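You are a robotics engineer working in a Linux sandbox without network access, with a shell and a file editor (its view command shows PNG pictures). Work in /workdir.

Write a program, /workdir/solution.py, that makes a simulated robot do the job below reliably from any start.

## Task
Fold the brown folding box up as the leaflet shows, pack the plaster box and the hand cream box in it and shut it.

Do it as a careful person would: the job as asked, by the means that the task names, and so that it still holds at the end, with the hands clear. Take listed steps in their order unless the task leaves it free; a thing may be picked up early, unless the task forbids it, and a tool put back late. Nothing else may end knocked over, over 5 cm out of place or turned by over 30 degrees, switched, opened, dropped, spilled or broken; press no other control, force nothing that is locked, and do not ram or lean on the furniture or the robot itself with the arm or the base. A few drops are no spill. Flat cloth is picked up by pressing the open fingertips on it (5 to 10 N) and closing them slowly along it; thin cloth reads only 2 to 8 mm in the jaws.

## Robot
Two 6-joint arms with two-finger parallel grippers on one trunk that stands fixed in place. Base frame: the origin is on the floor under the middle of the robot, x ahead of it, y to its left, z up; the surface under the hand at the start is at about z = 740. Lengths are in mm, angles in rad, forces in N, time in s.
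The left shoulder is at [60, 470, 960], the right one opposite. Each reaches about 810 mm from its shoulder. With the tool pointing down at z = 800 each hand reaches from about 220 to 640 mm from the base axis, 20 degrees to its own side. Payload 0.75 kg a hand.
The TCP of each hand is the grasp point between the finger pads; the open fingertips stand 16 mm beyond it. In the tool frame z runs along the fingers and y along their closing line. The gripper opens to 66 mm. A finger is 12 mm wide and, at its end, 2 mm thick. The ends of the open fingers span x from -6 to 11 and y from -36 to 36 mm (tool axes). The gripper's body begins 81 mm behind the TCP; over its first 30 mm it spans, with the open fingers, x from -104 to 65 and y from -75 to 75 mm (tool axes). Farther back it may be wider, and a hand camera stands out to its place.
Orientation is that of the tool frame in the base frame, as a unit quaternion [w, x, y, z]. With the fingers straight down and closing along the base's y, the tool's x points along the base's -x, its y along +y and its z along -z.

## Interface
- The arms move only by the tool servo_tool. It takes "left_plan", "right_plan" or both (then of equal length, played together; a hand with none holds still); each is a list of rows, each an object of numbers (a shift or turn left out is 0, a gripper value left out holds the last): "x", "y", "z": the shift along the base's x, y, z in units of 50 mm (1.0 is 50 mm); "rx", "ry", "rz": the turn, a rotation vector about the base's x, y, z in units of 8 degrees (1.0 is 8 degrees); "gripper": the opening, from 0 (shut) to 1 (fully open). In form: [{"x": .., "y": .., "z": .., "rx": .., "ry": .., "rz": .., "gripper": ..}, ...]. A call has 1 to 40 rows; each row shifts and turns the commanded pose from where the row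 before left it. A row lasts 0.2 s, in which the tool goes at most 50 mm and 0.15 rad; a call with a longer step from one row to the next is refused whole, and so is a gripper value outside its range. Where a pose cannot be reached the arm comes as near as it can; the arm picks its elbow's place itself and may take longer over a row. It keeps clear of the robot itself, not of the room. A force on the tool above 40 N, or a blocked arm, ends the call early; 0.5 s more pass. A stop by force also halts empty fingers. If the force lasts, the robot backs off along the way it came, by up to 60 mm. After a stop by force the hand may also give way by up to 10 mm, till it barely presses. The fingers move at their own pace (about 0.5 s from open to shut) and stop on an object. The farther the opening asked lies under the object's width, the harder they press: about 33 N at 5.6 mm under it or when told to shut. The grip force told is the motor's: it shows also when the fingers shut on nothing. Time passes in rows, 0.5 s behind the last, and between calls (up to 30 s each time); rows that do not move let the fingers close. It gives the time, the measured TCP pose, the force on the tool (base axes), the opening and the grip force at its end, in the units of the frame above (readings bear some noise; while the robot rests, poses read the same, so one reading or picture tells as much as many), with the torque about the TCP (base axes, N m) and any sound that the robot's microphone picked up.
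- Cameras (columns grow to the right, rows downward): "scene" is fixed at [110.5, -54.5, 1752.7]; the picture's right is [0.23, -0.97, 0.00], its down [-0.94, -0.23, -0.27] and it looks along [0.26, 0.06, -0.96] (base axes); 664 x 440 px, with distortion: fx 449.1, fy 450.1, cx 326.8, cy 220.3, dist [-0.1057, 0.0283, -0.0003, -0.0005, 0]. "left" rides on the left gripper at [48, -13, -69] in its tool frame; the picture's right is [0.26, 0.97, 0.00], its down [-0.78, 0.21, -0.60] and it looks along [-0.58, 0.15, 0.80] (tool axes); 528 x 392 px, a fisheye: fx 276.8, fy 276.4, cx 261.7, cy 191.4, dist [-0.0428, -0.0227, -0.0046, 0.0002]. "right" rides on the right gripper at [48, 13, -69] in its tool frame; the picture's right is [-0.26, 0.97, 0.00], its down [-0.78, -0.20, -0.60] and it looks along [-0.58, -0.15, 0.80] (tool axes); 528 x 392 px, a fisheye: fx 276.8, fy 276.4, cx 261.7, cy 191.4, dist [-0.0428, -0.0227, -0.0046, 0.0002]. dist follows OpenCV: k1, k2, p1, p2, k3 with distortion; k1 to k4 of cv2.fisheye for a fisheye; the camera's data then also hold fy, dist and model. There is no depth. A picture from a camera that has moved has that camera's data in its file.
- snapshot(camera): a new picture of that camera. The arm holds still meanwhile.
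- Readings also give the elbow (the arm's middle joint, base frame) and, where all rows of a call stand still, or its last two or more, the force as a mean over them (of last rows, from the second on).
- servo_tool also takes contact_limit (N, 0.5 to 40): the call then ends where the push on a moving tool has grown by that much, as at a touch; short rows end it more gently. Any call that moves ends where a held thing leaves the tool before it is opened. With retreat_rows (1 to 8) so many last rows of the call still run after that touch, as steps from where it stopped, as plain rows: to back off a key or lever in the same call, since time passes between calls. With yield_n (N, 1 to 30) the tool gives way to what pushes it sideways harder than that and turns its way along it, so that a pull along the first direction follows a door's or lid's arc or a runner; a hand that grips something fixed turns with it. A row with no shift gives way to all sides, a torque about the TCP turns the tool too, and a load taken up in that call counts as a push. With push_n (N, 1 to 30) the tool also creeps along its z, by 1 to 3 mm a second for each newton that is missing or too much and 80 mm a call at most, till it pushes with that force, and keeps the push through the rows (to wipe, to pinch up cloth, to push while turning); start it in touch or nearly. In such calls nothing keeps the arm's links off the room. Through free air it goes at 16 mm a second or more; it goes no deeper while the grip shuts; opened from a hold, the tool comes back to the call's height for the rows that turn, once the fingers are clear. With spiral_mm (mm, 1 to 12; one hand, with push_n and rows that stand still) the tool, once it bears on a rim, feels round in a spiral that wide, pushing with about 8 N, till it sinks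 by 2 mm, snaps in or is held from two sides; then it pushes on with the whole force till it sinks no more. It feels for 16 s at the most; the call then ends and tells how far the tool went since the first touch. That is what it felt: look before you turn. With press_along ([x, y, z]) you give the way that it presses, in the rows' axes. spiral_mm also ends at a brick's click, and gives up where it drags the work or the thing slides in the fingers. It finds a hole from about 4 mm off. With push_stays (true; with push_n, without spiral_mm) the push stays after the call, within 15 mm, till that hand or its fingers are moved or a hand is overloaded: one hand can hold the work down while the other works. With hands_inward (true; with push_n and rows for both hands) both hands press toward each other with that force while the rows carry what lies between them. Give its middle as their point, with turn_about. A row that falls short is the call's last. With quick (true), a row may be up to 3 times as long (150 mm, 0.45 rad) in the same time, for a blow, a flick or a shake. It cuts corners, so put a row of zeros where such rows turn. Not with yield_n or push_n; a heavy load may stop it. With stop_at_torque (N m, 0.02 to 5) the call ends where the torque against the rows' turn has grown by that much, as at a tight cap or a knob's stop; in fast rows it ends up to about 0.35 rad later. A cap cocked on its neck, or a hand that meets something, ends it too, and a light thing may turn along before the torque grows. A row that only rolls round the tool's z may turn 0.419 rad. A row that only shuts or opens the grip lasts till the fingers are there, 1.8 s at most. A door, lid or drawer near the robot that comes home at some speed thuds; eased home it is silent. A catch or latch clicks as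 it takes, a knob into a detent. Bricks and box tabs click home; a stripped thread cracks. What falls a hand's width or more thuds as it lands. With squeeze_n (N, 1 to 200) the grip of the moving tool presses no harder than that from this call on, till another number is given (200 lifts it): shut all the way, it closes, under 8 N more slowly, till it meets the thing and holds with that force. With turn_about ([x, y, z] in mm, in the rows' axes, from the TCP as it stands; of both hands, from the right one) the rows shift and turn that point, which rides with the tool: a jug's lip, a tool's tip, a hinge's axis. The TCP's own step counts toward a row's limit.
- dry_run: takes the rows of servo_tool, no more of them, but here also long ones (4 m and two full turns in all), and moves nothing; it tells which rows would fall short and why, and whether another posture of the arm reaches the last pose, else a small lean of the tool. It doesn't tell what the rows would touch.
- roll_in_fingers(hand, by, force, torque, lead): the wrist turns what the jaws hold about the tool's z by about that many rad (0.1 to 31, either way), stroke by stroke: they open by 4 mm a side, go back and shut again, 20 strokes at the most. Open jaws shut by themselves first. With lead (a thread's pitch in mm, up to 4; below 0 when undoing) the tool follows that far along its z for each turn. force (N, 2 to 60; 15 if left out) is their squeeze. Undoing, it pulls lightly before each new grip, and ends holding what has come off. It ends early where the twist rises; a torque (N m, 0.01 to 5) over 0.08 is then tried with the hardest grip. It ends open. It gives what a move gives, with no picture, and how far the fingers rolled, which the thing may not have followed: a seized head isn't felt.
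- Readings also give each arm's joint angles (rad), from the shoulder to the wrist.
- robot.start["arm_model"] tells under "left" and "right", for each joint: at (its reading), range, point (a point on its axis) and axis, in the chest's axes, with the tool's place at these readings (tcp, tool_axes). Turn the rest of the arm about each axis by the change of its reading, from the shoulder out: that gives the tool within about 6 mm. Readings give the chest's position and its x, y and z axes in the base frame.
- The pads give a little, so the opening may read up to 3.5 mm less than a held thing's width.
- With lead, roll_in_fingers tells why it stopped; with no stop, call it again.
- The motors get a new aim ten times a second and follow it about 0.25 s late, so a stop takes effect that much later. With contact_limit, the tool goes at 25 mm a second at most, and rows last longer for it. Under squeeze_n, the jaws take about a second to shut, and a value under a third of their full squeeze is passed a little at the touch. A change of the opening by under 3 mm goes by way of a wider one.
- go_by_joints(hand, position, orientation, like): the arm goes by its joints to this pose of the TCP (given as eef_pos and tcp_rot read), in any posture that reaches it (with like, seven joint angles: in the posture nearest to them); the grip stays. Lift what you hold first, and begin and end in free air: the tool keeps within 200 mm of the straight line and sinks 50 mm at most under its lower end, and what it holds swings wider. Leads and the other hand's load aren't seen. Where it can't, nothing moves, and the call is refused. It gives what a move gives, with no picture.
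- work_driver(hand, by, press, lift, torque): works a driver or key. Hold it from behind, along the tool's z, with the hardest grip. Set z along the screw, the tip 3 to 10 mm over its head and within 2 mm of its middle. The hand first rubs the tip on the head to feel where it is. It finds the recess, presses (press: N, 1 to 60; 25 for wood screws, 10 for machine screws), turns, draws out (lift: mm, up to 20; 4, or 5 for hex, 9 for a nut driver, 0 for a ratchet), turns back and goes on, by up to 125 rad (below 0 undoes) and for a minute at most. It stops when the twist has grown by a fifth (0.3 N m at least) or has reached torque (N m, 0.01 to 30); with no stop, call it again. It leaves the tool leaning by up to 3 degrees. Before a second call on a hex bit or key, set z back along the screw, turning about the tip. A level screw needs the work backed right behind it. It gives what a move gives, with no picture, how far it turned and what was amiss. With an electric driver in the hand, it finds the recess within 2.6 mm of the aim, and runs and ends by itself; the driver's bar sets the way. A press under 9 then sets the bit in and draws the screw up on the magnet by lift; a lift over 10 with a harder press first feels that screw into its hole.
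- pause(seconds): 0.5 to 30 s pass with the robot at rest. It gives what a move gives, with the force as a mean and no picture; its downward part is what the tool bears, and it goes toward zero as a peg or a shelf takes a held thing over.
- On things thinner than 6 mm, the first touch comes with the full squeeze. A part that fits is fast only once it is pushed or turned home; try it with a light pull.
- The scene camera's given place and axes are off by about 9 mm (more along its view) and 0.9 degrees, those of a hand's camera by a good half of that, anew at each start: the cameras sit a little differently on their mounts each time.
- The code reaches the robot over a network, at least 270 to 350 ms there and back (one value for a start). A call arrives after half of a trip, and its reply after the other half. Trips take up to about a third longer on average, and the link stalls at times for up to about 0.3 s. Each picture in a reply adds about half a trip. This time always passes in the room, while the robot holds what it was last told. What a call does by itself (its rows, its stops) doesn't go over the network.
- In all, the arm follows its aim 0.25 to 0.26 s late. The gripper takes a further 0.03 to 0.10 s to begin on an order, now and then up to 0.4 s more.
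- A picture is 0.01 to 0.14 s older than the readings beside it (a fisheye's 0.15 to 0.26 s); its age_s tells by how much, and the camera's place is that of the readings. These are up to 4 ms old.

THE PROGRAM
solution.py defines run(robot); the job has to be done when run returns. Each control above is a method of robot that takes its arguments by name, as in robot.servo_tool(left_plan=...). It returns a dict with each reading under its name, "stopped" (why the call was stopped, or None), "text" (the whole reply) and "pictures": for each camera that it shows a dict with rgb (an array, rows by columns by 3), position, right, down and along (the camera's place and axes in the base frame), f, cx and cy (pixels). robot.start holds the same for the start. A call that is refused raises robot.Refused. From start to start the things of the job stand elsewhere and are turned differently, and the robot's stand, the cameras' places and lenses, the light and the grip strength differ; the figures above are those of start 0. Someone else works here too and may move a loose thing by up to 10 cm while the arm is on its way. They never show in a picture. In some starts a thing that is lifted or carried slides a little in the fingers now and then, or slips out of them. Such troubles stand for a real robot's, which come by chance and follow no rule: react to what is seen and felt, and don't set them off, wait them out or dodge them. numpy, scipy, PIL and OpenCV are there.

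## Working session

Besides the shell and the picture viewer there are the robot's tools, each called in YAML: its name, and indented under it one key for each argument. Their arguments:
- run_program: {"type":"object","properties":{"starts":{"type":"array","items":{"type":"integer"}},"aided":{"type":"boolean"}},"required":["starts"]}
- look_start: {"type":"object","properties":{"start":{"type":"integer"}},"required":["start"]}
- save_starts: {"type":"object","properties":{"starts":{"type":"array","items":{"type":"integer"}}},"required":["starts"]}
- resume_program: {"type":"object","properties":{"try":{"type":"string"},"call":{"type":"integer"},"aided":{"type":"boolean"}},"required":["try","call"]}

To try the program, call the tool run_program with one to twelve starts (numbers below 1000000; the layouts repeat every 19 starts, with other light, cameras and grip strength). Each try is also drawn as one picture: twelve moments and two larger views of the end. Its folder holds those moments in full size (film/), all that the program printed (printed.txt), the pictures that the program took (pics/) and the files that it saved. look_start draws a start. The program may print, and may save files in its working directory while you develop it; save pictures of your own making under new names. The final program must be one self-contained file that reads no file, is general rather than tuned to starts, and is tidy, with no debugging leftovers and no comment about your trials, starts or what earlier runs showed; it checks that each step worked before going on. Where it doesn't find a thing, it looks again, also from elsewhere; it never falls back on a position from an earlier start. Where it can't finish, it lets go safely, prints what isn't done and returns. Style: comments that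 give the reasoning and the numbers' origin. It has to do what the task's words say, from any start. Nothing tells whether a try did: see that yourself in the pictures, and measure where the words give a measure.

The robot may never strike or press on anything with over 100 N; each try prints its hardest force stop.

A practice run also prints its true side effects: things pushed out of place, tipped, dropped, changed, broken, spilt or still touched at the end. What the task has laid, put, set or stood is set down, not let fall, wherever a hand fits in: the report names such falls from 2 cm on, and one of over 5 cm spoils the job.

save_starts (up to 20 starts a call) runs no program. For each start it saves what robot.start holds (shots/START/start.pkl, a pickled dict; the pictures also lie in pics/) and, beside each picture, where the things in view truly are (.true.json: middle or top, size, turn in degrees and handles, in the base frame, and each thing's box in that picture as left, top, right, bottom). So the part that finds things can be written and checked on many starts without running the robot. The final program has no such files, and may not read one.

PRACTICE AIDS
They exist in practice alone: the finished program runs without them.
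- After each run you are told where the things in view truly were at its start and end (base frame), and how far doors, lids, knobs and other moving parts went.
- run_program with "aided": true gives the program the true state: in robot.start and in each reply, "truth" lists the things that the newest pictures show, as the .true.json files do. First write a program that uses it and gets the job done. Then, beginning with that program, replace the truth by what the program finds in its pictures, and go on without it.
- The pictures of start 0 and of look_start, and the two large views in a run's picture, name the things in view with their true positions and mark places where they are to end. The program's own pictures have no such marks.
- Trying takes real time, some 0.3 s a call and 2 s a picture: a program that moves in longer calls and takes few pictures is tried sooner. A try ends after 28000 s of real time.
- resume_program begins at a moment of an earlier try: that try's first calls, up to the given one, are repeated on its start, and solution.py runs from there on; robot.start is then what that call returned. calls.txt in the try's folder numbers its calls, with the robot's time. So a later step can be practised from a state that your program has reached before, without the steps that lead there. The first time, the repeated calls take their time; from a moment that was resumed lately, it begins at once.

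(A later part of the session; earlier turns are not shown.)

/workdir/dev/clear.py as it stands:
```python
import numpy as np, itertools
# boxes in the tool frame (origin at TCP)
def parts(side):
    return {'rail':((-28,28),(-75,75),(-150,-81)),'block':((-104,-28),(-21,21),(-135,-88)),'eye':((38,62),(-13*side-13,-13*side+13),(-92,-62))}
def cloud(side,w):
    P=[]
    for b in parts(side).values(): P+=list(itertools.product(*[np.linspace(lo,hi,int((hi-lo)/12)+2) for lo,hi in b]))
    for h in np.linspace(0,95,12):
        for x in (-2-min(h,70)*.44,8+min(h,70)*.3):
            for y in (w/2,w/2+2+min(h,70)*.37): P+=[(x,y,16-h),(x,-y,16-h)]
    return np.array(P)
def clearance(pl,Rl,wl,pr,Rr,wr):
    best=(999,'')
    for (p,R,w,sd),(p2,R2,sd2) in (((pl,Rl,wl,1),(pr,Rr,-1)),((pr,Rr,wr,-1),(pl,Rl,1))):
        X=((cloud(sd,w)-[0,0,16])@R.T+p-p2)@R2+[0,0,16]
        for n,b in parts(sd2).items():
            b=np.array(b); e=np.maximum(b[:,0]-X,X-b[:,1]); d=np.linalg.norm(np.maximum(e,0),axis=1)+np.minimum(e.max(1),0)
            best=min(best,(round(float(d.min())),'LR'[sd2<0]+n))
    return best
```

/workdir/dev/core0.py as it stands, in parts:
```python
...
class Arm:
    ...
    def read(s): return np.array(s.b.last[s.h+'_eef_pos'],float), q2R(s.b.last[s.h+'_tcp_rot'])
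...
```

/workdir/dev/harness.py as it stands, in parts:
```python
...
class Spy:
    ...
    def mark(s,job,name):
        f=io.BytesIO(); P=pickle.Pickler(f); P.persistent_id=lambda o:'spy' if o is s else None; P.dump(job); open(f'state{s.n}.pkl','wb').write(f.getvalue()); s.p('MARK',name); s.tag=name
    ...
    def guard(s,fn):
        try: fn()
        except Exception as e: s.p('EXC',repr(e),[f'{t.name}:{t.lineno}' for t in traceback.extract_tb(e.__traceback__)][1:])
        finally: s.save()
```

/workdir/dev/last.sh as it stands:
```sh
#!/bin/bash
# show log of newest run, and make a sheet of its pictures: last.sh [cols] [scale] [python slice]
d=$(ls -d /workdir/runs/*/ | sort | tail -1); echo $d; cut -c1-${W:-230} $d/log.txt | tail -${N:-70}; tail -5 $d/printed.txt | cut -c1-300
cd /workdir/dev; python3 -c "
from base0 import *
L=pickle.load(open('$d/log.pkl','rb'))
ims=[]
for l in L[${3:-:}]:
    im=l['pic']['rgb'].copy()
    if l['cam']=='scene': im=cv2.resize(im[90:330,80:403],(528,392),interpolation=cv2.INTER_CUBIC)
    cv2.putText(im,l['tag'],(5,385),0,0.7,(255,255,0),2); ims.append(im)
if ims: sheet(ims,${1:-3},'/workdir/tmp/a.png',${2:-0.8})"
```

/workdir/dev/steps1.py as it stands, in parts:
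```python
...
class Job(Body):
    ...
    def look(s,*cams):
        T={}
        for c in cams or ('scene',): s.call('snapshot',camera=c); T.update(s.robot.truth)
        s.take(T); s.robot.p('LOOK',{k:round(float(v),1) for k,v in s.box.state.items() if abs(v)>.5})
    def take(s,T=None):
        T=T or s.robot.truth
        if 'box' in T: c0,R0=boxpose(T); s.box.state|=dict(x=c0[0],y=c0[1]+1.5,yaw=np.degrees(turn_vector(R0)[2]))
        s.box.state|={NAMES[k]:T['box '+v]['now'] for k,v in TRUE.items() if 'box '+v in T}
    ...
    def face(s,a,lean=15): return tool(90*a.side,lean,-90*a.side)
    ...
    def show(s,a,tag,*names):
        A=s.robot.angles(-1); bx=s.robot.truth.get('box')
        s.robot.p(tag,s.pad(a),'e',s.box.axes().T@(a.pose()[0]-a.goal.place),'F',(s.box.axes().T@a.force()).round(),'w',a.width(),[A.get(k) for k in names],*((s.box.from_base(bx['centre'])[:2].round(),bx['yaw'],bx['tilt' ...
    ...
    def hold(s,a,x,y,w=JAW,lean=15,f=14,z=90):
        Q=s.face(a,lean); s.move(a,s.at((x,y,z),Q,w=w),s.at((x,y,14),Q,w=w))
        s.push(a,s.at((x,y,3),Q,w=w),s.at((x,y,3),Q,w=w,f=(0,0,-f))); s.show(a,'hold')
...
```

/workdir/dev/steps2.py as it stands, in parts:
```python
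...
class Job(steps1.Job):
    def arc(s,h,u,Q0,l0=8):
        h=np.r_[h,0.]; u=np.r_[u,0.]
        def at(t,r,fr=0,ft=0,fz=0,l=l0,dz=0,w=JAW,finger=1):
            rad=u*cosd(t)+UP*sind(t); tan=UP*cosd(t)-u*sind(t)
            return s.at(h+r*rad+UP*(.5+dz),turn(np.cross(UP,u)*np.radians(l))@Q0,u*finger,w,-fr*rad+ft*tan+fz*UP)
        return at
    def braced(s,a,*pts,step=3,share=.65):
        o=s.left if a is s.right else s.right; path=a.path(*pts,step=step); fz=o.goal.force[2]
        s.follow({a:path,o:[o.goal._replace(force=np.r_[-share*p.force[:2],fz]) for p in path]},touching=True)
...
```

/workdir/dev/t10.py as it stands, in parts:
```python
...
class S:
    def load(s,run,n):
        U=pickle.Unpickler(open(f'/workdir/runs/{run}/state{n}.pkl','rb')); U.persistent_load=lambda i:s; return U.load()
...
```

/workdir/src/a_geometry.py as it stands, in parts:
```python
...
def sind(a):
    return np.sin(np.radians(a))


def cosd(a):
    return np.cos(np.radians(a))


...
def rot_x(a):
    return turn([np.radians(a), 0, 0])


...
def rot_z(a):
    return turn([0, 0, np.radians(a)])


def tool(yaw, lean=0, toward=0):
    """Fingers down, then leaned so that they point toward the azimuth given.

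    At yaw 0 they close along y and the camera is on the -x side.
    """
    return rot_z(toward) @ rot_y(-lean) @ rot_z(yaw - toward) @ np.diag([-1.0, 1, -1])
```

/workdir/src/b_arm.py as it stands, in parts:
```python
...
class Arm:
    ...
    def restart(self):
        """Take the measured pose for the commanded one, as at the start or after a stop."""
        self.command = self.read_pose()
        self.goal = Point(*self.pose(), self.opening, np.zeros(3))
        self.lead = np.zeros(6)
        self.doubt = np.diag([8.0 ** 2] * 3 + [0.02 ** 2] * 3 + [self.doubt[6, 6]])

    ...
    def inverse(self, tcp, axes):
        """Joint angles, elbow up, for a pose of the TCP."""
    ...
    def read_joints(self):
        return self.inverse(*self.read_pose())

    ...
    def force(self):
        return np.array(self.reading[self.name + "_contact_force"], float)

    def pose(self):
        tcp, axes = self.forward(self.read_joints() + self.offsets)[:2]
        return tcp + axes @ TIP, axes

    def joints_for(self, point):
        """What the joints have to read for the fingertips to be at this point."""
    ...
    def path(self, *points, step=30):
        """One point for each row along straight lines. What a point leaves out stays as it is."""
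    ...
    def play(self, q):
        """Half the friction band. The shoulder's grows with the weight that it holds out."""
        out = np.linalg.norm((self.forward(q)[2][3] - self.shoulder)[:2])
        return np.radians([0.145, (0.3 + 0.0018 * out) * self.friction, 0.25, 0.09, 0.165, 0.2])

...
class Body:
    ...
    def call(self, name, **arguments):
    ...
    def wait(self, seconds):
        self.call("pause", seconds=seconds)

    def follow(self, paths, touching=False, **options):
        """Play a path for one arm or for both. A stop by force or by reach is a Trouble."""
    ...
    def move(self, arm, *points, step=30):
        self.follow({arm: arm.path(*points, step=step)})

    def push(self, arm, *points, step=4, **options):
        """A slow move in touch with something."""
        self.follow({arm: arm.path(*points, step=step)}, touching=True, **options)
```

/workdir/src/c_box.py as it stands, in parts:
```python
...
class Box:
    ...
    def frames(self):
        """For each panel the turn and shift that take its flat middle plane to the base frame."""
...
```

```bash
cd /workdir
cat > dev/steps3.py <<'E'
from steps2 import *
import steps2
NB=('back','lid','flap','wingL','wingR')
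class Job(steps2.Job):
    def seat(s):
        a=s.right
        def at(z,f=0,l=35): return s.at((0,-71,z),s.face(a,l),None,66,(0,0,-f))
        s.move(a,at(100),at(68)); s.push(a,at(59),at(59,14)); s.show(a,'seat','front','top','inner')
    def back(s):
        a=s.left; W=241.5; at=s.arc((0,76.5),(0,1),tool(0),5)
        s.move(a,at(0,W+6,dz=100),at(0,W+6,dz=10))
        s.braced(a,at(0,W+6),at(0,W+6,fz=-2),at(0,W,4,fz=-2),at(0,W,8,fz=-2)); s.show(a,'push',*NB)
        for t in (5,10,20,30): s.braced(a,at(t-2.5,W-(t-2.5)**2/250,8,1.5),at(t,W-t*t/250,8,1.5),step=6); s.show(a,t,*NB)
        s.wait(2); s.braced(a,at(30,W),at(28,W+15),step=10); s.show(a,'rest',*NB)
        def at(t,r,l,f=0): return s.at((0,76.5+r*cosd(t),2+r*sind(t)),s.face(a,l),None,50,(0,-f*sind(t),f*cosd(t)))
        s.move(a,at(15,W+70,30),at(1.5,W+20,30)); s.show(a,'low',*NB)
        s.push(a,at(1.5,W-5,30),at(8,W-20,33),at(20,180,38),step=10); s.show(a,20,*NB)
        for t,r in ((40,130),(60,80),(75,50),(83,45)): s.push(a,at(t,r,48,3),step=10); s.show(a,t,*NB,'bearL','bearR')
        s.push(a,at(84,45,48,6)); s.wait(8); s.show(a,'held',*NB,'bearL','bearR')
        s.move(a,at(40,70,48),at(15,180,40),at(15,260,35),at(50,330,35),step=20); s.show(a,'off',*NB)
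E
cat > solution.py <<'E'
import sys; sys.path.insert(0,'/workdir/dev')
from steps3 import *
def run(robot):
    s=Spy(robot); s.guard(lambda:main(s))
def main(spy):
    s=spy.load('042_start9',136); s.__class__=Job; L,R=s.arms
    s.seat(); s.look(); spy.mark(s,'seated'); s.back(); s.look('left','scene'); spy.mark(s,'back')
E
```

```text
(no output)
```

resume_program:
  try: "042_start9"
  call: 136
  aided: true

```text
start 9: the program ran to its end; ended at 407 s after 22 calls; force stops 0; side effects: order box front is still touched; order box roll is still touched; picture: runs/044_start9/film.png
truly, at the start (base frame, mm): brown folding box middle [422.0, 66.0, 741.0], turned 4.0 degrees; plaster box middle [495.0, -320.0, 751.0], turned -171.0 degrees; brown folding box inside top [422.0, 68.0, 743.0], turned 4.0 degrees; hand cream box middle [576.0, -211.0, 753.0], turned 147.0 degrees; brown folding box inner wall middle [432.0, -96.0, 741.0], turned to -0.0 degrees (shut 90.0, open 0.0); brown folding box left side middle [309.0, 59.0, 741.0], turned to -0.0 degrees (shut 90.0, open 0.0); brown folding box left back ear middle [302.0, 161.0, 741.0], turned to 0.0 degrees (shut 90.0, open 0.0); brown folding box wall top middle [430.0, -67.0, 741.0], turned to -0.0 degrees (shut 90.0, open 0.0); brown folding box back wall middle [415.0, 169.0, 741.0], turned to -0.0 degrees (shut 90.0, open 0.0); brown folding box left front ear middle [316.0, -44.0, 741.0], turned to -0.0 degrees (shut 90.0, open 0.0); brown folding box front wall middle [428.0, -37.0, 741.0], turned to -0.0 degrees (shut 90.0, open 0.0); brown folding box left lid wing middle [307.0, 263.0, 741.0], turned to 0.0 degrees (shut 90.0, open 0.0); yellow-taped parcel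 middle [388.0, -435.0, 761.0], turned -93.0 degrees; brown folding box lid middle [409.0, 267.0, 741.0], turned to 0.0 degrees (shut 90.0, open 0.0); brown folding box right side middle [535.0, 73.0, 741.0], turned to -0.0 degrees (shut 90.0, open 0.0); brown folding box right back ear middle [528.0, 175.0, 741.0], turned to 0.0 degrees (shut 90.0, open 0.0)
truly, at the end (base frame, mm): brown folding box middle [388.0, 58.0, 741.0], turned 4.0 degrees; plaster box middle [495.0, -320.0, 751.0], turned -171.0 degrees; brown folding box inside top [388.0, 59.0, 743.0], turned 4.0 degrees; hand cream box middle [576.0, -211.0, 753.0], turned 147.0 degrees; brown folding box wall top middle [393.0, -15.0, 795.0], turned to 80.3 degrees (shut 90.0, open 0.0); brown folding box front wall middle [394.0, -19.0, 768.0], turned to 90.4 degrees (shut 90.0, open 0.0); brown folding box inner wall middle [393.0, -12.0, 769.0], turned to 98.8 degrees (shut 90.0, open 0.0); brown folding box left front ear middle [337.0, -20.0, 768.0], turned to 90.0 degrees (shut 90.0, open 0.0); brown folding box right front ear middle [450.0, -11.0, 768.0], turned to 90.0 degrees (shut 90.0, open 0.0); brown folding box left side middle [302.0, 51.0, 768.0], turned to 90.7 degrees (shut 90.0, open 0.0); brown folding box right side middle [474.0, 64.0, 768.0], turned to 90.1 degrees (shut 90.0, open 0.0); brown folding box lid flap middle [375.0, 237.0, 896.0], turned to -27.8 degrees (shut 90.0, open 0.0); brown folding box left back ear middle [326.0, 128.0, 768.0], turned to 87.1 degrees (shut 90.0, open 0.0); brown folding box right back ear middle [440.0, 138.0, 768.0], turned to 84.4 degrees (shut 90.0, open 0.0); brown folding box back wall middle [380.0, 161.0, 742.0], turned to -0.0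 degrees (shut 90.0, open 0.0); brown folding box lid middle [377.0, 204.0, 811.0], turned to 75.8 degrees (shut 90.0, open 0.0)
truly, parts that move: brown folding box inner wall turns from 90 (shut) to 0 (open) degrees: -0 at the start, -0 to 99.6 on the way, 98.8 at the end; brown folding box left side turns from 90 (shut) to 0 (open) degrees: -0 at the start, -0 to 90.7 on the way, 90.7 at the end; brown folding box left back ear turns from 90 (shut) to 0 (open) degrees: 0 at the start, 0 to 88.8 on the way, 87.1 at the end; brown folding box wall top turns from 90 (shut) to 0 (open) degrees: -0 at the start, -0 to 80.3 on the way, 80.3 at the end; brown folding box back wall turns from 90 (shut) to 0 (open) degrees: -0 at the start, -0.5 to 13 on the way, -0 at the end; brown folding box left front ear turns from 90 (shut) to 0 (open) degrees: -0 at the start, -0 to 90.2 on the way, 90 at the end; brown folding box front wall turns from 90 (shut) to 0 (open) degrees: -0 at the start, -0 to 90.5 on the way, 90.4 at the end; brown folding box left lid wing turns from 90 (shut) to 0 (open) degrees: 0 at the start, -0.4 to 0.1 on the way, -0.4 at the end
```

```bash
cd /workdir && N=42 dev/last.sh 3 0.8
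```

```text
/workdir/runs/044_start9/
138    ! heard: click, click
138 seat [ -0.6 -76.7  56.5] e [-0.5 -5.7 -2.5] F [-1. -0. 26.] w 65.5 [89.6, 80.0, 99.1] [ 1. -1.] 4.0 0
139 LOOK {'front wall': 89.6, 'wall top': 80.0, 'inner wall': 99.1, 'near side': 90.6, 'near front ear': 89.6, 'near back ear': 85.9, 'far side': 90.0, 'far front ear': 89.6, 'far back ear': 83.2, 'x': 385.6, 'y': 63.1, 'yaw': 4.2
139 MARK seated
141 push [ -1.7 316.7  -0.5] e [-1.3 -1.2 -0.9] F [-2. 12.  8.] w 66.0 [None, -0.0, -0.1, 0.1, 0.1] [ 0. -1.] 4.0 0
142 5 [ -1.2 316.2  19.4] e [-0.7 -0.7 -2. ] F [-1.  9. -2.] w 66.0 [None, 3.8, -0.1, 0.1, 0.1] [ 0. -1.] 4.0 0
143 10 [ -1.5 313.3  40.7] e [-1.  -0.6 -1.6] F [ 1. 10. -2.] w 66.0 [None, 8.3, 1.2, 0.1, 0.1] [ 0. -1.] 4.0 0
144 20 [ -1.1 300.5  81.7] e [-0.6 -1.4 -0.7] F [-1.  8.  0.] w 66.0 [None, 19.4, 6.0, 0.1, 0.1] [ 0. -1.] 4.0 0
145 30 [ -1.1 277.3 118.5] e [-0.6 -5.1 -0.4] F [2. 5. 0.] w 66.0 [None, 36.0, 6.0, 0.1, 0.1] [ 0. -1.] 4.0 0
147 rest [  0.7 301.4 119.9] e [ 0.7 -1.6 -1.2] F [ 3. -2. -1.] w 66.0 [None, 10.0, 1.0, 0.1, 0.1] [ 0. -1.] 4.0 0
148 low [ -1.2 337.6   8.5] e [-1.2 -0.2 -0.3] F [ 1.  1. -0.] w 50.5 [None, 10.1, 1.0, 0.1, 0.1] [ 0. -1.] 4.0 1
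149 20 [ -1.7 248.8  63.1] e [-1.7  3.2 -0.4] F [-1.  0. -1.] w 50.5 [6.5, 33.9, 3.6, 0.1, 0.1] [ 1. -4.] 4.0 0
150 40 [ -1.5 175.9  82.9] e [-1.6 -0.2 -2.6] F [-2.  3.  2.] w 50.5 [13.0, 45.9, -0.2, 0.1, 0.1, 85.9, None] [ 1. -4.] 4.0 0
151 60 [ -1.8 116.7  68.2] e [-1.9  0.3 -3.1] F [-1.  2.  3.] w 49.9 [3.5, 99.8, -27.9, 0.1, 0.1, 85.9, 83.2] [ 1. -4.] 4.0 0
152 75 [-2.8 89.5 46. ] e [-2.8  0.1 -4.3] F [-2.  2.  3.] w 50.4 [2.3, 130.3, -27.8, 0.1, 0.1, 85.9, 83.2] [ 1. -4.] 4.0 0
153 83 [-2.3 86.  43.3] e [-2.4  4.1 -3.3] F [-7. 14. 12.] w 50.4 [2.8, 134.5, -27.8, -0.1, -0.2, 88.8, 89.4] [ 1. -4.] 4.0 0
155 held [-1.  83.7 44.5] e [-0.9  2.5 -2.2] F [-4. 14.  5.] w 51.1 [3.7, 134.0, -27.8, -0.4, -0.4, 88.8, 89.4] [ 2. -5.] 4.0 0
156 off [ -1.  289.3 249.8] e [-1.   0.7 -5. ] F [-1. -0. -2.] w 50.4 [-0.0, 75.8, -27.8, -0.4, None] [ 2. -5.] 4.0 0
158 LOOK {'front wall': 90.4, 'wall top': 80.3, 'inner wall': 98.8, 'lid': 75.8, 'flap': -27.8, 'near side': 90.7, 'near front ear': 90.0, 'near back ear': 87.1, 'far side': 90.1, 'far front ear': 90.0, 'far back ear': 84.4, 'x': 
158 MARK back
```

View /workdir/runs/044_start9/film.png

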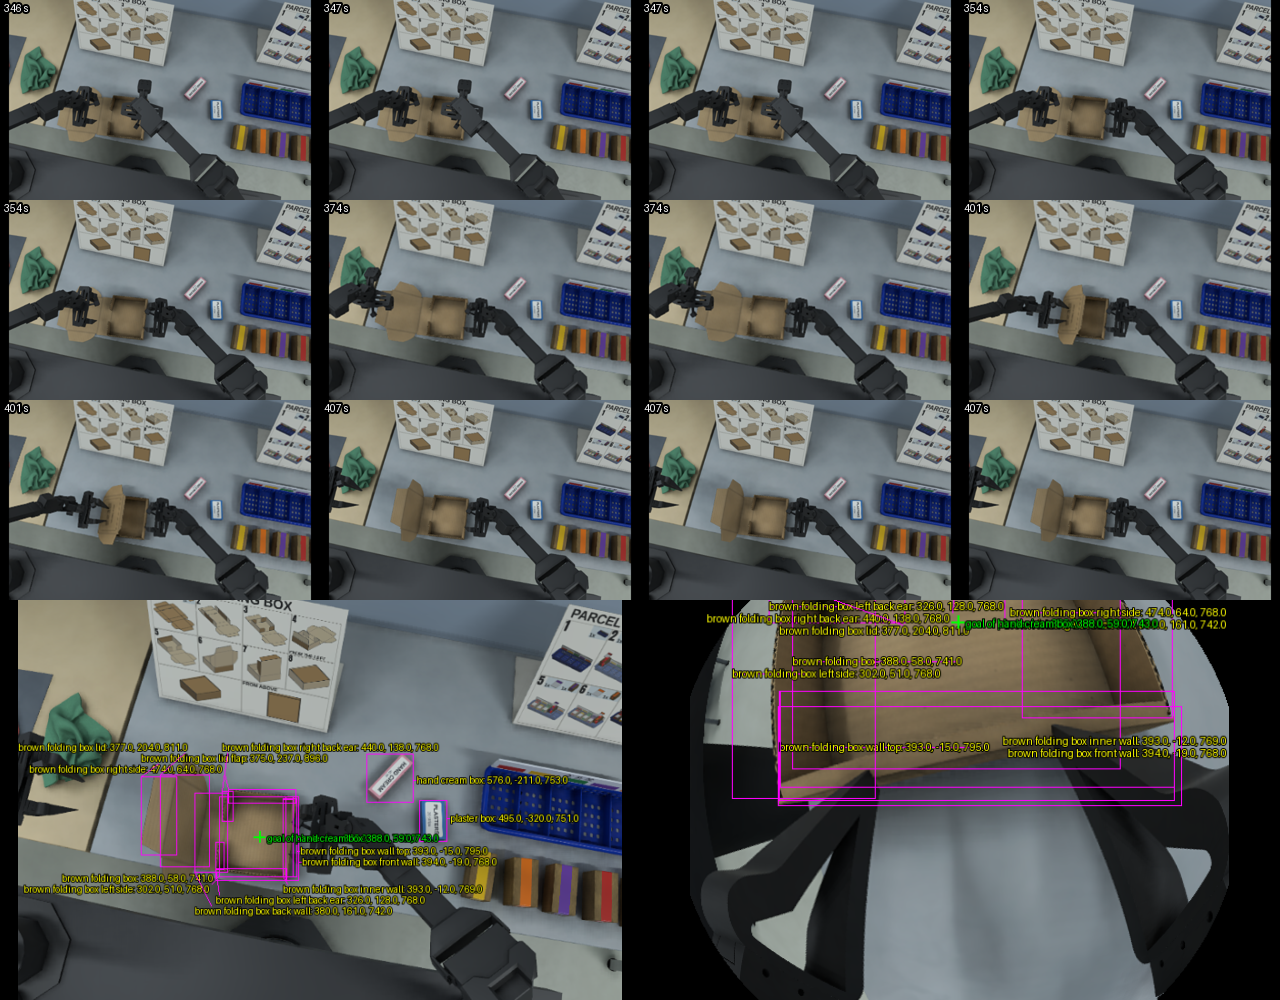

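```bash
cd /workdir
python3 - <<'E'
p='/workdir/dev/steps3.py'; s=open(p).read()
a=s.index("        def at(t,r,l,f=0)")
s=s[:a]+'''        def at(t,r,l): return s.at((0,129.5+r*cosd(t),2+r*sind(t)),s.face(a,l),None,50)
        s.move(a,at(20,260,30),at(2,208,30)); s.show(a,'low',*NB)
        s.push(a,at(2,183,30),*[at(t,172,33) for t in range(10,116,15)],step=12); s.wait(5); s.show(a,'held',*NB)
        s.move(a,at(85,180,33),at(50,180,33),at(40,230,33),at(60,290,25),step=20); s.show(a,'off',*NB)
    def on(s,name,xy,phi=0,k=1,w=0,**state):
        b=Box(0,0,0); b.state=s.box.state|{NAMES[n]:v for n,v in state.items()}; A,t=b.frames()[name]
        R=A@rot_z(-k*phi)@np.array([[-k,0,0],[0,0,-k],[0,-1,0]]).T; s.off=np.array([3,0,0])
        return Point(t+A@np.r_[xy,0]-R@s.off,R,w,np.zeros(3))
    def pull(s):
        a=s.left; b0,l0=s.box.state['back wall'],s.box.state['lid']
        s.move(a,s.on('lid',(0,370),w=66),s.on('lid',(0,257),w=66),step=20); s.push(a,Point(opening=0)); s.show(a,'grip',*NB)
        for t in (.25,.5,.75,1):
            s.push(a,*[s.on('lid',(0,257),back=b0+(80-b0)*u,lid=l0+(25-l0)*u) for u in (t-.125,t)],step=8); s.show(a,t,*NB)
        s.wait(8); s.push(a,s.on('lid',(0,257),back=50,lid=25),step=10); s.push(a,Point(opening=40)); s.move(a,s.on('lid',(0,345),w=40,back=50,lid=25)); s.show(a,'off',*NB)
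    def wing(s,k):
        a=s.left; n='wing'+'LR'[k>0]; name=NAMES[n]
        def at(t,up=0,w=0): return s.on(name,(k*118,233+up),np.interp(t,[60,150],[10,35]),k,w,**{n:t})
        s.move(a,at(0,110,50),at(0,0,50),step=20); s.push(a,Point(opening=0)); s.show(a,'grip',*NB)
        for t in (30,60,90,120,140,150,160,170):
            s.push(a,at(t-10),at(t),step=8); s.show(a,t,*NB)
        s.wait(8); s.call('snapshot',camera='scene'); s.push(a,at(130),at(100),step=8); s.push(a,Point(opening=25)); s.move(a,at(100,110,25)); s.show(a,'off',*NB)
'''
open(p,'w').write(s)
E
cat > solution.py <<'E'
import sys; sys.path.insert(0,'/workdir/dev')
from steps3 import *
def run(robot):
    s=Spy(robot); s.guard(lambda:main(s))
def main(spy):
    s=spy.load('044_start9',139); L,R=s.arms
    s.up(R); s.hold(R,0,-5,66,28,18); s.back(); s.look('left','scene'); spy.mark(s,'lid')
    s.pull(); s.look('right','scene'); spy.mark(s,'back')
    s.wing(1); s.look('right','scene'); s.wing(-1); s.look('right','scene'); spy.mark(s,'wings')
E
```

```text
(no output)
```

resume_program:
  try: "044_start9"
  call: 139
  aided: true

```text
start 9: the program ran to its end; ended at 510 s after 63 calls; force stops 0; side effects: order box is still touched; order box inner is still touched; picture: runs/045_start9/film.png
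truly, at the start (base frame, mm): brown folding box middle [422.0, 66.0, 741.0], turned 4.0 degrees; plaster box middle [495.0, -320.0, 751.0], turned -171.0 degrees; brown folding box inside top [422.0, 68.0, 743.0], turned 4.0 degrees; hand cream box middle [576.0, -211.0, 753.0], turned 147.0 degrees; brown folding box inner wall middle [432.0, -96.0, 741.0], turned to -0.0 degrees (shut 90.0, open 0.0); brown folding box left side middle [309.0, 59.0, 741.0], turned to -0.0 degrees (shut 90.0, open 0.0); brown folding box left back ear middle [302.0, 161.0, 741.0], turned to 0.0 degrees (shut 90.0, open 0.0); brown folding box wall top middle [430.0, -67.0, 741.0], turned to -0.0 degrees (shut 90.0, open 0.0); brown folding box back wall middle [415.0, 169.0, 741.0], turned to -0.0 degrees (shut 90.0, open 0.0); brown folding box left front ear middle [316.0, -44.0, 741.0], turned to -0.0 degrees (shut 90.0, open 0.0); brown folding box front wall middle [428.0, -37.0, 741.0], turned to -0.0 degrees (shut 90.0, open 0.0); brown folding box left lid wing middle [307.0, 263.0, 741.0], turned to 0.0 degrees (shut 90.0, open 0.0); yellow-taped parcel middle [388.0, -435.0, 761.0], turned -93.0 degrees; brown folding box lid middle [409.0, 267.0, 741.0], turned to 0.0 degrees (shut 90.0, open 0.0); brown folding box right side middle [535.0, 73.0, 741.0], turned to -0.0 degrees (shut 90.0, open 0.0); brown folding box right back ear middle [528.0, 175.0, 741.0], turned to 0.0 degrees (shut 90.0, open 0.0)
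truly, at the end (base frame, mm): brown folding box middle [385.0, 62.0, 741.0], turned 5.0 degrees; plaster box middle [495.0, -320.0, 751.0], turned -171.0 degrees; brown folding box inside top [385.0, 63.0, 743.0], turned 5.0 degrees; hand cream box middle [576.0, -211.0, 753.0], turned 147.0 degrees; brown folding box inner wall middle [391.0, -8.0, 769.0], turned to 98.5 degrees (shut 90.0, open 0.0); brown folding box front wall middle [392.0, -15.0, 768.0], turned to 89.6 degrees (shut 90.0, open 0.0); brown folding box wall top middle [391.0, -12.0, 795.0], turned to 80.6 degrees (shut 90.0, open 0.0); brown folding box left front ear middle [334.0, -16.0, 768.0], turned to 89.6 degrees (shut 90.0, open 0.0); brown folding box right front ear middle [449.0, -7.0, 768.0], turned to 89.6 degrees (shut 90.0, open 0.0); brown folding box left side middle [299.0, 54.0, 768.0], turned to 90.4 degrees (shut 90.0, open 0.0); brown folding box right side middle [472.0, 69.0, 768.0], turned to 89.2 degrees (shut 90.0, open 0.0); brown folding box left back ear middle [322.0, 131.0, 768.0], turned to 87.0 degrees (shut 90.0, open 0.0); brown folding box right back ear middle [436.0, 142.0, 768.0], turned to 84.4 degrees (shut 90.0, open 0.0); brown folding box lid flap middle [369.0, 248.0, 912.0], turned to -30.4 degrees (shut 90.0, open 0.0); brown folding box back wall middle [376.0, 162.0, 752.0], turned to 22.4 degrees (shut 90.0, open 0.0); brown folding box left lid wing middle [293.0, 184.0, 839.0], turned to 93.5 degrees (shut 90.0, open 0.0)
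truly, parts that move: brown folding box inner wall turns from 90 (shut) to 0 (open) degrees: -0 at the start, -0 to 99.6 on the way, 98.5 at the end; brown folding box left side turns from 90 (shut) to 0 (open) degrees: -0 at the start, -0 to 90.6 on the way, 90.4 at the end; brown folding box left back ear turns from 90 (shut) to 0 (open) degrees: 0 at the start, 0 to 88.1 on the way, 87 at the end; brown folding box wall top turns from 90 (shut) to 0 (open) degrees: -0 at the start, -0 to 80.6 on the way, 80.6 at the end; brown folding box back wall turns from 90 (shut) to 0 (open) degrees: -0 at the start, -0.5 to 59.6 on the way, 22.4 at the end; brown folding box left front ear turns from 90 (shut) to 0 (open) degrees: -0 at the start, -0 to 89.6 on the way, 89.6 at the end; brown folding box front wall turns from 90 (shut) to 0 (open) degrees: -0 at the start, -0 to 89.6 on the way, 89.6 at the end; brown folding box left lid wing turns from 90 (shut) to 0 (open) degrees: 0 at the start, -0.1 to 156.3 on the way, 93.5 at the end
```

```bash
cd /workdir && N=52 W=170 dev/last.sh 3 0.8
```

```text
/workdir/runs/045_start9/
142 hold [ 1.3 -9.9  6.2] e [ 1.3 -4.9  3.3] F [ 5.  4. 34.] w 65.9 [] [ 1. -0.] 4.0 0
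144 push [ -1.8 318.   -0.4] e [-1.3  0.1 -1. ] F [-2. 10.  3.] w 66.0 [0.1, -0.1, 0.0, 0.1, None] [ 1. -0.] 4.0 0
145 5 [ -2.  316.7  19.9] e [-1.3 -0.2 -1.6] F [-0.  9. -2.] w 66.0 [1.9, 3.7, 0.0, 0.1, None] [ 1. -0.] 4.0 0
146 10 [ -1.8 314.2  40.4] e [-1.3  0.3 -1.9] F [-1.  9. -2.] w 66.0 [3.0, 8.4, 0.9, 0.1, None] [ 1. -0.] 4.0 0
147 20 [ -1.4 301.2  81.2] e [-0.7 -0.6 -1.3] F [0. 9. 1.] w 66.0 [2.8, 20.5, 6.1, 0.1, None] [ 1. -1.] 4.0 0
148 30 [ -1.1 277.8 118.2] e [-0.5 -4.6 -0.9] F [1. 6. 1.] w 66.0 [0.4, 36.8, 6.1, 0.1, None] [ 1. -1.] 4.0 0
150 rest [  0.7 301.9 119.5] e [ 0.8 -1.  -1.6] F [ 3. -1. -1.] w 66.0 [0.1, 10.3, 1.0, None, 0.1] [ 1. -1.] 4.0 0
151 low [  0.4 337.1   9.7] e [ 0.4 -0.2  0.5] F [1. 1. 1.] w 50.0 [0.1, 10.3, 1.0, 0.1, None] [ 1. -1.] 4.0 0
153 held [ -2.3  58.5 146.9] e [ -2.3   1.8 -11. ] F [-2.  3.  1.] w 50.0 [9.6, 109.2, 2.4, 0.1, None] [ 1. -1.] 4.0 0
154 off [ -0.9 275.9 247.1] e [-1.   1.4 -6.1] F [ 1.  0. -2.] w 50.0 [0.5, 57.3, 1.5, 0.1, None] [ 1. -1.] 4.0 0
156 LOOK {'front wall': 89.5, 'wall top': 80.5, 'inner wall': 98.6, 'lid': 57.3, 'flap': 1.5, 'near side': 90.6, 'near front ear': 89.6, 'near back ear': 85.9, 'far side'
156 MARK lid
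158 grip [ -4.5 197.9 106.5] e [-4.5  0.4 -3.4] F [ 2. -2.  0.] w 1.8 [None, 56.3, 1.4, 0.1, None] [-0. -1.] 4.0 0
159 0.25 [ -4.7 171.6 132.5] e [-4.7  0.9 -7. ] F [-2. -1. -6.] w 1.8 [None, 53.7, 1.4, 0.1, None] [-0. -1.] 4.0 0
160 0.5 [ -4.4 140.1 149.9] e [ -4.4   4.1 -12. ] F [-1.  1. -5.] w 1.7 [27.6, 54.9, 1.4, None, None] [-0. -1.] 4.0 0
161 0.75 [ -4.5 101.2 160.3] e [ -4.5   5.4 -14.5] F [-5.  4. -4.] w 1.8 [41.2, 55.8, 1.4, None, None] [-0. -1.] 4.0 0
162 1 [ -5.   56.8 162.4] e [ -5.    4.1 -14.6] F [-7.  8. -2.] w 2.3 [59.0, 53.1, 1.0, None, None] [-0. -1.] 4.0 0
166 off [ -1.1 167.2 242.7] e [-1.1  0.9 -7.6] F [-0. -0. -1.] w 40.0 [28.2, 47.3, -0.9, None, None] [ 1. -3.] 4.0 0
168 LOOK {'front wall': 89.5, 'wall top': 80.5, 'inner wall': 98.6, 'back wall': 28.2, 'lid': 47.3, 'flap': -0.9, 'near side': 90.5, 'near front ear': 89.6, 'near back ea
168 MARK back
170 grip [115.1 149.  115.8] e [ -2.9  -0.1 -11. ] F [-1. -2.  0.] w 1.8 [28.1, 46.5, None, None, -0.9] [ 0. -2.] 4.0 0
171 30 [110.6 133.8 120.1] e [ -2.6   2.  -11.2] F [-0. -0. -1.] w 1.8 [28.1, 46.7, None, None, 27.5] [ 0. -2.] 4.0 0
172 60 [ 98.5 121.3 123.9] e [ -1.6   2.1 -10.6] F [ 6. -4. -2.] w 1.7 [28.2, 46.3, None, None, 58.3] [-1. -2.] 4.0 0
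173 90 [ 80.5 114.7 126.3] e [-1.8  0.1 -9.4] F [ 8. -6. -3.] w 1.8 [None, 46.6, -0.9, None, 89.5] [-1. -2.] 4.0 0
174 120 [ 62.9 119.7 126. ] e [-1.6  0.5 -8.4] F [ 7. -6. -3.] w 1.8 [None, 46.3, -0.9, None, 120.5] [-1. -1.] 4.0 0
175 140 [ 54.6 130.3 124.5] e [-0.4  3.4 -7.9] F [ 8. -5. -2.] w 1.9 [None, 44.3, -12.9, None, 138.7] [-1. -1.] 4.0 0
176 150 [ 51.2 136.1 124.3] e [-0.2  4.2 -6.9] F [ 8. -5. -4.] w 2.4 [None, 42.1, -29.5, None, 147.8] [-2. -1.] 4.0 0
177 160 [ 49.3 144.3 123.5] e [ 0.6  6.9 -6.3] F [ 7. -4. -4.] w 2.8 [None, 36.6, -50.4, None, 154.1] [-2. -1.] 4.0 0
178 170 [ 48.3 150.9 122.1] e [ 1.2  7.7 -6.1] F [11. -3. -4.] w 4.7 [None, 31.6, -54.7, None, 156.1] [-2. -1.] 4.0 0
183 off [ 74.5 143.  233. ] e [-1.7  0.4 -9.1] F [-0. -1. -1.] w 24.9 [27.1, None, -30.1, None, 93.4] [-2. -1.] 4.0 0
185 LOOK {'front wall': 89.6, 'wall top': 80.6, 'inner wall': 98.6, 'back wall': 27.1, 'lid': 47.3, 'flap': -30.1, 'near side': 90.5, 'near front ear': 89.6, 'near back e
187 grip [-120.9  153.2  123.3] e [-2.9  1.7 -2. ] F [ 2. -1. -0.] w 2.0 [25.9, 47.5, None, -0.1, None] [ 0. -1.] 4.0 0
188 30 [-116.7  136.4  127.3] e [-3.5  2.1 -2.8] F [ 2.  1. -1.] w 2.1 [24.9, 48.6, None, 27.4, None] [ 0. -1.] 4.0 0
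189 60 [-103.3  124.2  129.6] e [-3.2  2.4 -4.1] F [ 1.  1. -1.] w 2.1 [22.7, 50.4, None, 57.8, None] [ 0. -1.] 4.0 0
190 90 [-84.9 118.8 130. ] e [-2.6  1.7 -5. ] F [ 1.  0. -1.] w 2.1 [None, 51.5, -30.0, 87.0, None] [ 0. -1.] 4.0 0
191 120 [-66.2 122.7 127.6] e [-1.8  1.  -6.1] F [ 1. -1.  0.] w 2.1 [None, 53.1, -30.0, 117.6, None] [-1. -1.] 4.0 0
192 140 [-56.2 131.8 124.5] e [-1.3  2.3 -7.1] F [1. 0. 0.] w 2.1 [None, 54.2, -30.0, 138.4, None] [-1. -1.] 5.0 0
193 150 [-52.7 136.8 123.5] e [-1.3  2.5 -6.6] F [ 1.  0. -1.] w 2.1 [None, 53.8, -32.1, 148.5, None] [-1. -1.] 5.0 0
194 160 [-50.8 142.5 123.8] e [-2.1  2.7 -4.9] F [ 5. -2. -1.] w 2.3 [None, 50.4, -53.0, 156.3, None] [-1. -1.] 5.0 0
195 170 [-51.  150.6 122.3] e [-3.9  4.9 -4.7] F [ 4. -0.  0.] w 4.2 [None, 45.5, -54.9, 156.2, None] [-1. -1.] 5.0 0
200 off [-80.3 148.3 235.7] e [-4.2  1.1 -5.1] F [-1.  1. -2.] w 24.5 [22.4, None, -30.4, 93.5, None] [-1. -1.] 5.0 0
202 LOOK {'front wall': 89.6, 'wall top': 80.6, 'inner wall': 98.5, 'back wall': 22.4, 'lid': 47.3, 'flap': -30.4, 'near side': 90.4, 'near front ear': 89.6, 'near back e
202 MARK wings
```

```bash
cd /workdir
python3 - <<'E'
p='/workdir/dev/steps3.py'; s=open(p).read()
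s+='''    def back2(s):
        a,h=s.left,s.right
        def grip(t=0,w=0,z=22): return s.at(np.r_[0,-78,t/6]+rot_x(t)@[0,5,z],rot_x(t)@tool(0),None,w)
        s.up(h,80); s.move(h,grip(0,36,80),grip(0,36),step=15); s.push(h,grip(0,3)); s.show(h,'grip',*NB)
        s.push(h,grip(6,3),grip(12,3)); s.show(h,'tilt',*NB); s.call('snapshot',camera='left'); s.robot.p(s.robot.truth.get('box lid flap',{}).get('centre'))
        def at(t,r,l): return s.at((0,76.5+r*cosd(t),2+r*sind(t)),s.face(a,l),None,50)
        s.move(a,s.at((0,200,150),s.face(a,20)),at(22,320,30),at(2,280,30),at(2,228,30),step=20); s.show(a,'low',*NB)
        s.push(a,at(8,228,30),step=10)
        s.push(h,grip(6,3),grip(0,3)); s.push(h,grip(0,36)); s.move(h,grip(0,36,80)); s.take(); s.seat(); s.show(a,'down',*NB)
        for t in range(20,106,20): s.push(a,at(t-10,226,33),at(t,226,33),step=12); s.show(a,t,*NB)
        s.push(a,at(108,220,33),step=12); s.wait(8); s.show(a,'held',*NB)
        s.move(a,at(80,230,33),at(50,230,33),at(40,280,33),at(60,320,25),step=20); s.show(a,'off',*NB)
    def flap(s):
        a=s.left; f0=s.box.state['flap']
        def at(t,up=0,w=0): return s.on('flap',(0,288+up),np.interp(t,[0,100],[0,25]),-1,w,flap=t)
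        s.move(a,at(f0,70,66),at(f0,0,66),step=20); s.push(a,Point(opening=0)); s.show(a,'grip',*NB)
        for t in (0,30,60,80,100):
            s.push(a,at(t-10),at(t),step=8); s.show(a,t,*NB)
        s.wait(8); s.call('snapshot',camera='scene'); s.push(a,at(80),at(60),step=8); s.push(a,Point(opening=25)); s.move(a,at(60,60,25)); s.show(a,'off',*NB)
'''
s=s.replace("for t in (30,60,90,120,140,150,160,170):\n            s.push(a,at(t-10),at(t),step=8); s.show(a,t,*NB)","s.push(a,*[at(t) for t in range(10,161,10)],step=8); s.show(a,160,*NB)").replace("l=35): return s.at((0,-71,z)","l=35): return s.at((0,-69,z)")
open(p,'w').write(s)
E
cat > solution.py <<'E'
import sys; sys.path.insert(0,'/workdir/dev')
from steps3 import *
def run(robot):
    s=Spy(robot); s.guard(lambda:main(s))
def main(spy):
    s=spy.load('044_start9',139); L,R=s.arms
    s.back2(); s.look('right','scene'); spy.mark(s,'back')
    s.wing(1); s.look('scene'); s.wing(-1); s.look('right','scene'); spy.mark(s,'wings')
    s.flap(); s.look('right','scene'); spy.mark(s,'flap')
E
```

```text
(no output)
```

resume_program:
  try: "044_start9"
  call: 139
  aided: true

```text
start 9: the program ran to its end; ended at 410 s after 22 calls; force stops 0; side effects: order box front is still touched; order box roll is still touched; picture: runs/046_start9/film.png
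truly, at the start (base frame, mm): brown folding box middle [422.0, 66.0, 741.0], turned 4.0 degrees; plaster box middle [495.0, -320.0, 751.0], turned -171.0 degrees; brown folding box inside top [422.0, 68.0, 743.0], turned 4.0 degrees; hand cream box middle [576.0, -211.0, 753.0], turned 147.0 degrees; brown folding box inner wall middle [432.0, -96.0, 741.0], turned to -0.0 degrees (shut 90.0, open 0.0); brown folding box left side middle [309.0, 59.0, 741.0], turned to -0.0 degrees (shut 90.0, open 0.0); brown folding box left back ear middle [302.0, 161.0, 741.0], turned to 0.0 degrees (shut 90.0, open 0.0); brown folding box wall top middle [430.0, -67.0, 741.0], turned to -0.0 degrees (shut 90.0, open 0.0); brown folding box back wall middle [415.0, 169.0, 741.0], turned to -0.0 degrees (shut 90.0, open 0.0); brown folding box left front ear middle [316.0, -44.0, 741.0], turned to -0.0 degrees (shut 90.0, open 0.0); brown folding box front wall middle [428.0, -37.0, 741.0], turned to -0.0 degrees (shut 90.0, open 0.0); brown folding box left lid wing middle [307.0, 263.0, 741.0], turned to 0.0 degrees (shut 90.0, open 0.0); yellow-taped parcel middle [388.0, -435.0, 761.0], turned -93.0 degrees; brown folding box lid middle [409.0, 267.0, 741.0], turned to 0.0 degrees (shut 90.0, open 0.0); brown folding box right side middle [535.0, 73.0, 741.0], turned to -0.0 degrees (shut 90.0, open 0.0); brown folding box right back ear middle [528.0, 175.0, 741.0], turned to 0.0 degrees (shut 90.0, open 0.0)
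truly, at the end (base frame, mm): brown folding box middle [387.0, 42.0, 742.0], turned 4.0 degrees; plaster box middle [495.0, -320.0, 751.0], turned -171.0 degrees; brown folding box inside top [386.0, 44.0, 744.0], turned 4.0 degrees; hand cream box middle [576.0, -211.0, 753.0], turned 147.0 degrees; brown folding box wall top middle [392.0, -31.0, 795.0], turned to 81.2 degrees (shut 90.0, open 0.0); brown folding box front wall middle [392.0, -34.0, 768.0], turned to 89.5 degrees (shut 90.0, open 0.0); brown folding box inner wall middle [392.0, -27.0, 769.0], turned to 97.9 degrees (shut 90.0, open 0.0); brown folding box left front ear middle [335.0, -35.0, 768.0], turned to 89.6 degrees (shut 90.0, open 0.0); brown folding box left side middle [301.0, 36.0, 769.0], turned to 90.6 degrees (shut 90.0, open 0.0); brown folding box right side middle [473.0, 49.0, 769.0], turned to 90.0 degrees (shut 90.0, open 0.0); brown folding box left back ear middle [324.0, 113.0, 769.0], turned to 85.8 degrees (shut 90.0, open 0.0); brown folding box right back ear middle [438.0, 123.0, 769.0], turned to 83.1 degrees (shut 90.0, open 0.0); brown folding box back wall middle [379.0, 145.0, 743.0], turned to -0.9 degrees (shut 90.0, open 0.0); brown folding box lid middle [371.0, 243.0, 742.0], turned to -0.1 degrees (shut 90.0, open 0.0); brown folding box lid flap middle [364.0, 336.0, 742.0], turned to 0.9 degrees (shut 90.0, open 0.0); brown folding box right lid wing middle [473.0, 254.0, 742.0], turned to 0.1 degrees (shut 90.0, open 0.0)
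truly, parts that move: brown folding box inner wall turns from 90 (shut) to 0 (open) degrees: -0 at the start, -0 to 99.6 on the way, 97.9 at the end; brown folding box left side turns from 90 (shut) to 0 (open) degrees: -0 at the start, -0 to 90.6 on the way, 90.6 at the end; brown folding box left back ear turns from 90 (shut) to 0 (open) degrees: 0 at the start, 0 to 85.9 on the way, 85.8 at the end; brown folding box wall top turns from 90 (shut) to 0 (open) degrees: -0 at the start, -0 to 81.4 on the way, 81.2 at the end; brown folding box back wall turns from 90 (shut) to 0 (open) degrees: -0 at the start, -1.6 to 0.4 on the way, -0.9 at the end; brown folding box left front ear turns from 90 (shut) to 0 (open) degrees: -0 at the start, -0 to 90 on the way, 89.6 at the end; brown folding box front wall turns from 90 (shut) to 0 (open) degrees: -0 at the start, -0 to 90.4 on the way, 89.5 at the end; brown folding box left lid wing turns from 90 (shut) to 0 (open) degrees: 0 at the start, 0 to 0.1 on the way, 0.1 at the end
```

```bash
cd /workdir && N=52 W=170 dev/last.sh 3 0.8
```

```text
/workdir/runs/046_start9/
142 grip [ -3.3 -78.5  13. ] e [-3.3 -5.5 -9.1] F [-0.  0. -2.] w 9.3 [0.4, 0.5, None, 0.1, 0.1] [-1. -8.] 4.0 1
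143 tilt [ -3.9 -83.9  15.7] e [-3.9 -6.2 -9. ] F [ 3.  5. -2.] w 8.7 [-1.6, -0.5, None, 0.1, 0.1] [ -2. -12.] 4.0 10
144 None
145 low [ -2.7 303.2  12. ] e [-2.7 -1.1  2. ] F [-1.  1.  2.] w 50.6 [None, -0.5, 0.0, 0.1, 0.1] [ -3. -13.] 4.0 11
151 seat [ -2.1 -72.5  59.3] e [-2.  -3.5  0.3] F [ 2.  1. 28.] w 65.9 [90.4, 81.2, 98.0] [ 0. -2.] 4.0 0
151 down [ -2.8 320.9  33.9] e [-1.9 -0.9  0.1] F [ 2.  0. -2.] w 50.6 [None, -0.0, 1.0, 0.1, 0.1] [ 0. -2.] 4.0 0
152 20 [ -1.1 289.3  77.6] e [-1.1  0.5 -1.7] F [-0. -0. -1.] w 50.6 [None, -0.0, 1.0, 0.1, 0.1] [ 0. -2.] 4.0 0
153 40 [ -0.1 249.4 145.5] e [-0.1 -0.2 -1.7] F [-1. -0. -3.] w 50.6 [None, -0.0, 1.0, 0.1, 0.1] [ 0. -2.] 4.0 0
154 60 [  0.5 189.7 195.6] e [ 0.5  0.2 -2.1] F [-1. -0. -1.] w 50.6 [-0.3, -0.0, 1.0, None, 0.1] [ 0. -2.] 4.0 0
155 80 [  1.9 116.7 218.8] e [ 1.9  1.  -5.7] F [-2.  2.  0.] w 50.6 [-0.3, -0.0, None, 0.1, 0.1] [ 0. -2.] 4.0 0
156 100 [  3.   38.3 215.8] e [ 3.   1.1 -8.7] F [-2.  2. -0.] w 50.6 [-0.5, -0.0, None, 0.1, 0.1] [ 0. -2.] 4.0 0
158 held [  2.2   8.2 201.3] e [ 2.2 -0.3 -9.9] F [-1.  2.  0.] w 50.6 [-0.7, -0.0, None, 0.1, 0.1] [ 0. -2.] 4.0 0
159 off [  2.2 236.  275.9] e [ 2.2 -0.5 -3.2] F [-3.  1. -1.] w 50.6 [-0.9, -0.1, 1.0, None, 0.1] [ 0. -2.] 4.0 1
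161 LOOK {'front wall': 89.5, 'wall top': 81.2, 'inner wall': 97.9, 'back wall': -0.9, 'flap': 0.9, 'near side': 90.6, 'near front ear': 89.6, 'near back ear': 85.8, 'far
161 MARK back
161 EXC OutOfReach('the left hand cannot reach [482. 394. 737.]') ['<lambda>:4', 'main:8', 'wing:32', 'move:240', 'path:109', 'joints_for:101']
```

```bash
cd /workdir && cp solution.py dev/exp_back.txt && cat > solution.py <<'E'
import sys; sys.path.insert(0,'/workdir/dev')
from steps3 import *
def run(robot):
    s=Spy(robot); s.guard(lambda:main(s))
def main(spy):
    s=Job(spy); rng=np.random.default_rng(1); D=[]
    for a in s.arms: a.offsets*=0; a.restart()
    for i in range(150):
        P={}
        for a in s.arms:
            while True:
                try:
                    if i%3==0:
                        p=np.array([rng.uniform(290,560),a.side*rng.uniform(130,400),rng.uniform(830,1020)])
                        if (i//3)%4==(0 if a.side>0 else 2): p[1]=a.side*rng.uniform(-40,40)
                        elif (i//3)%2==0: p[1]=a.side*rng.uniform(280,400)
                        pt=Point(p,tool(rng.uniform(-100,100),rng.uniform(0,35),-70*a.side))
                    else: pt=Point(a.goal.place+rng.normal(size=3)*(15 if i%3==1 else 4))
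                    P[a]=a.path(pt,step=[30,8,3][i%3]); [a.joints_for(x) for x in P[a]]; break
                except OutOfReach: pass
        try: s.follow(P,touching=True)
        except Trouble as e: spy.p(e); break
        if i%10==0: q0=[a.read_joints() for a in s.arms]; s.wait(2); spy.p([np.degrees(a.read_joints()-q).round(2).tolist() for a,q in zip(s.arms,q0)])
        D.append([dict(cmd=a.command,aim=a.inverse(*a.command),q=a.read_joints(),slid=a.slid.copy(),exp=a.expected.copy(),play=a.play(a.read_joints()),err=a.pose()[0]-a.goal.place,F=a.force()) for a in s.arms])
    pickle.dump(D,open('D.pkl','wb'))
E
```

```text
(no output)
```

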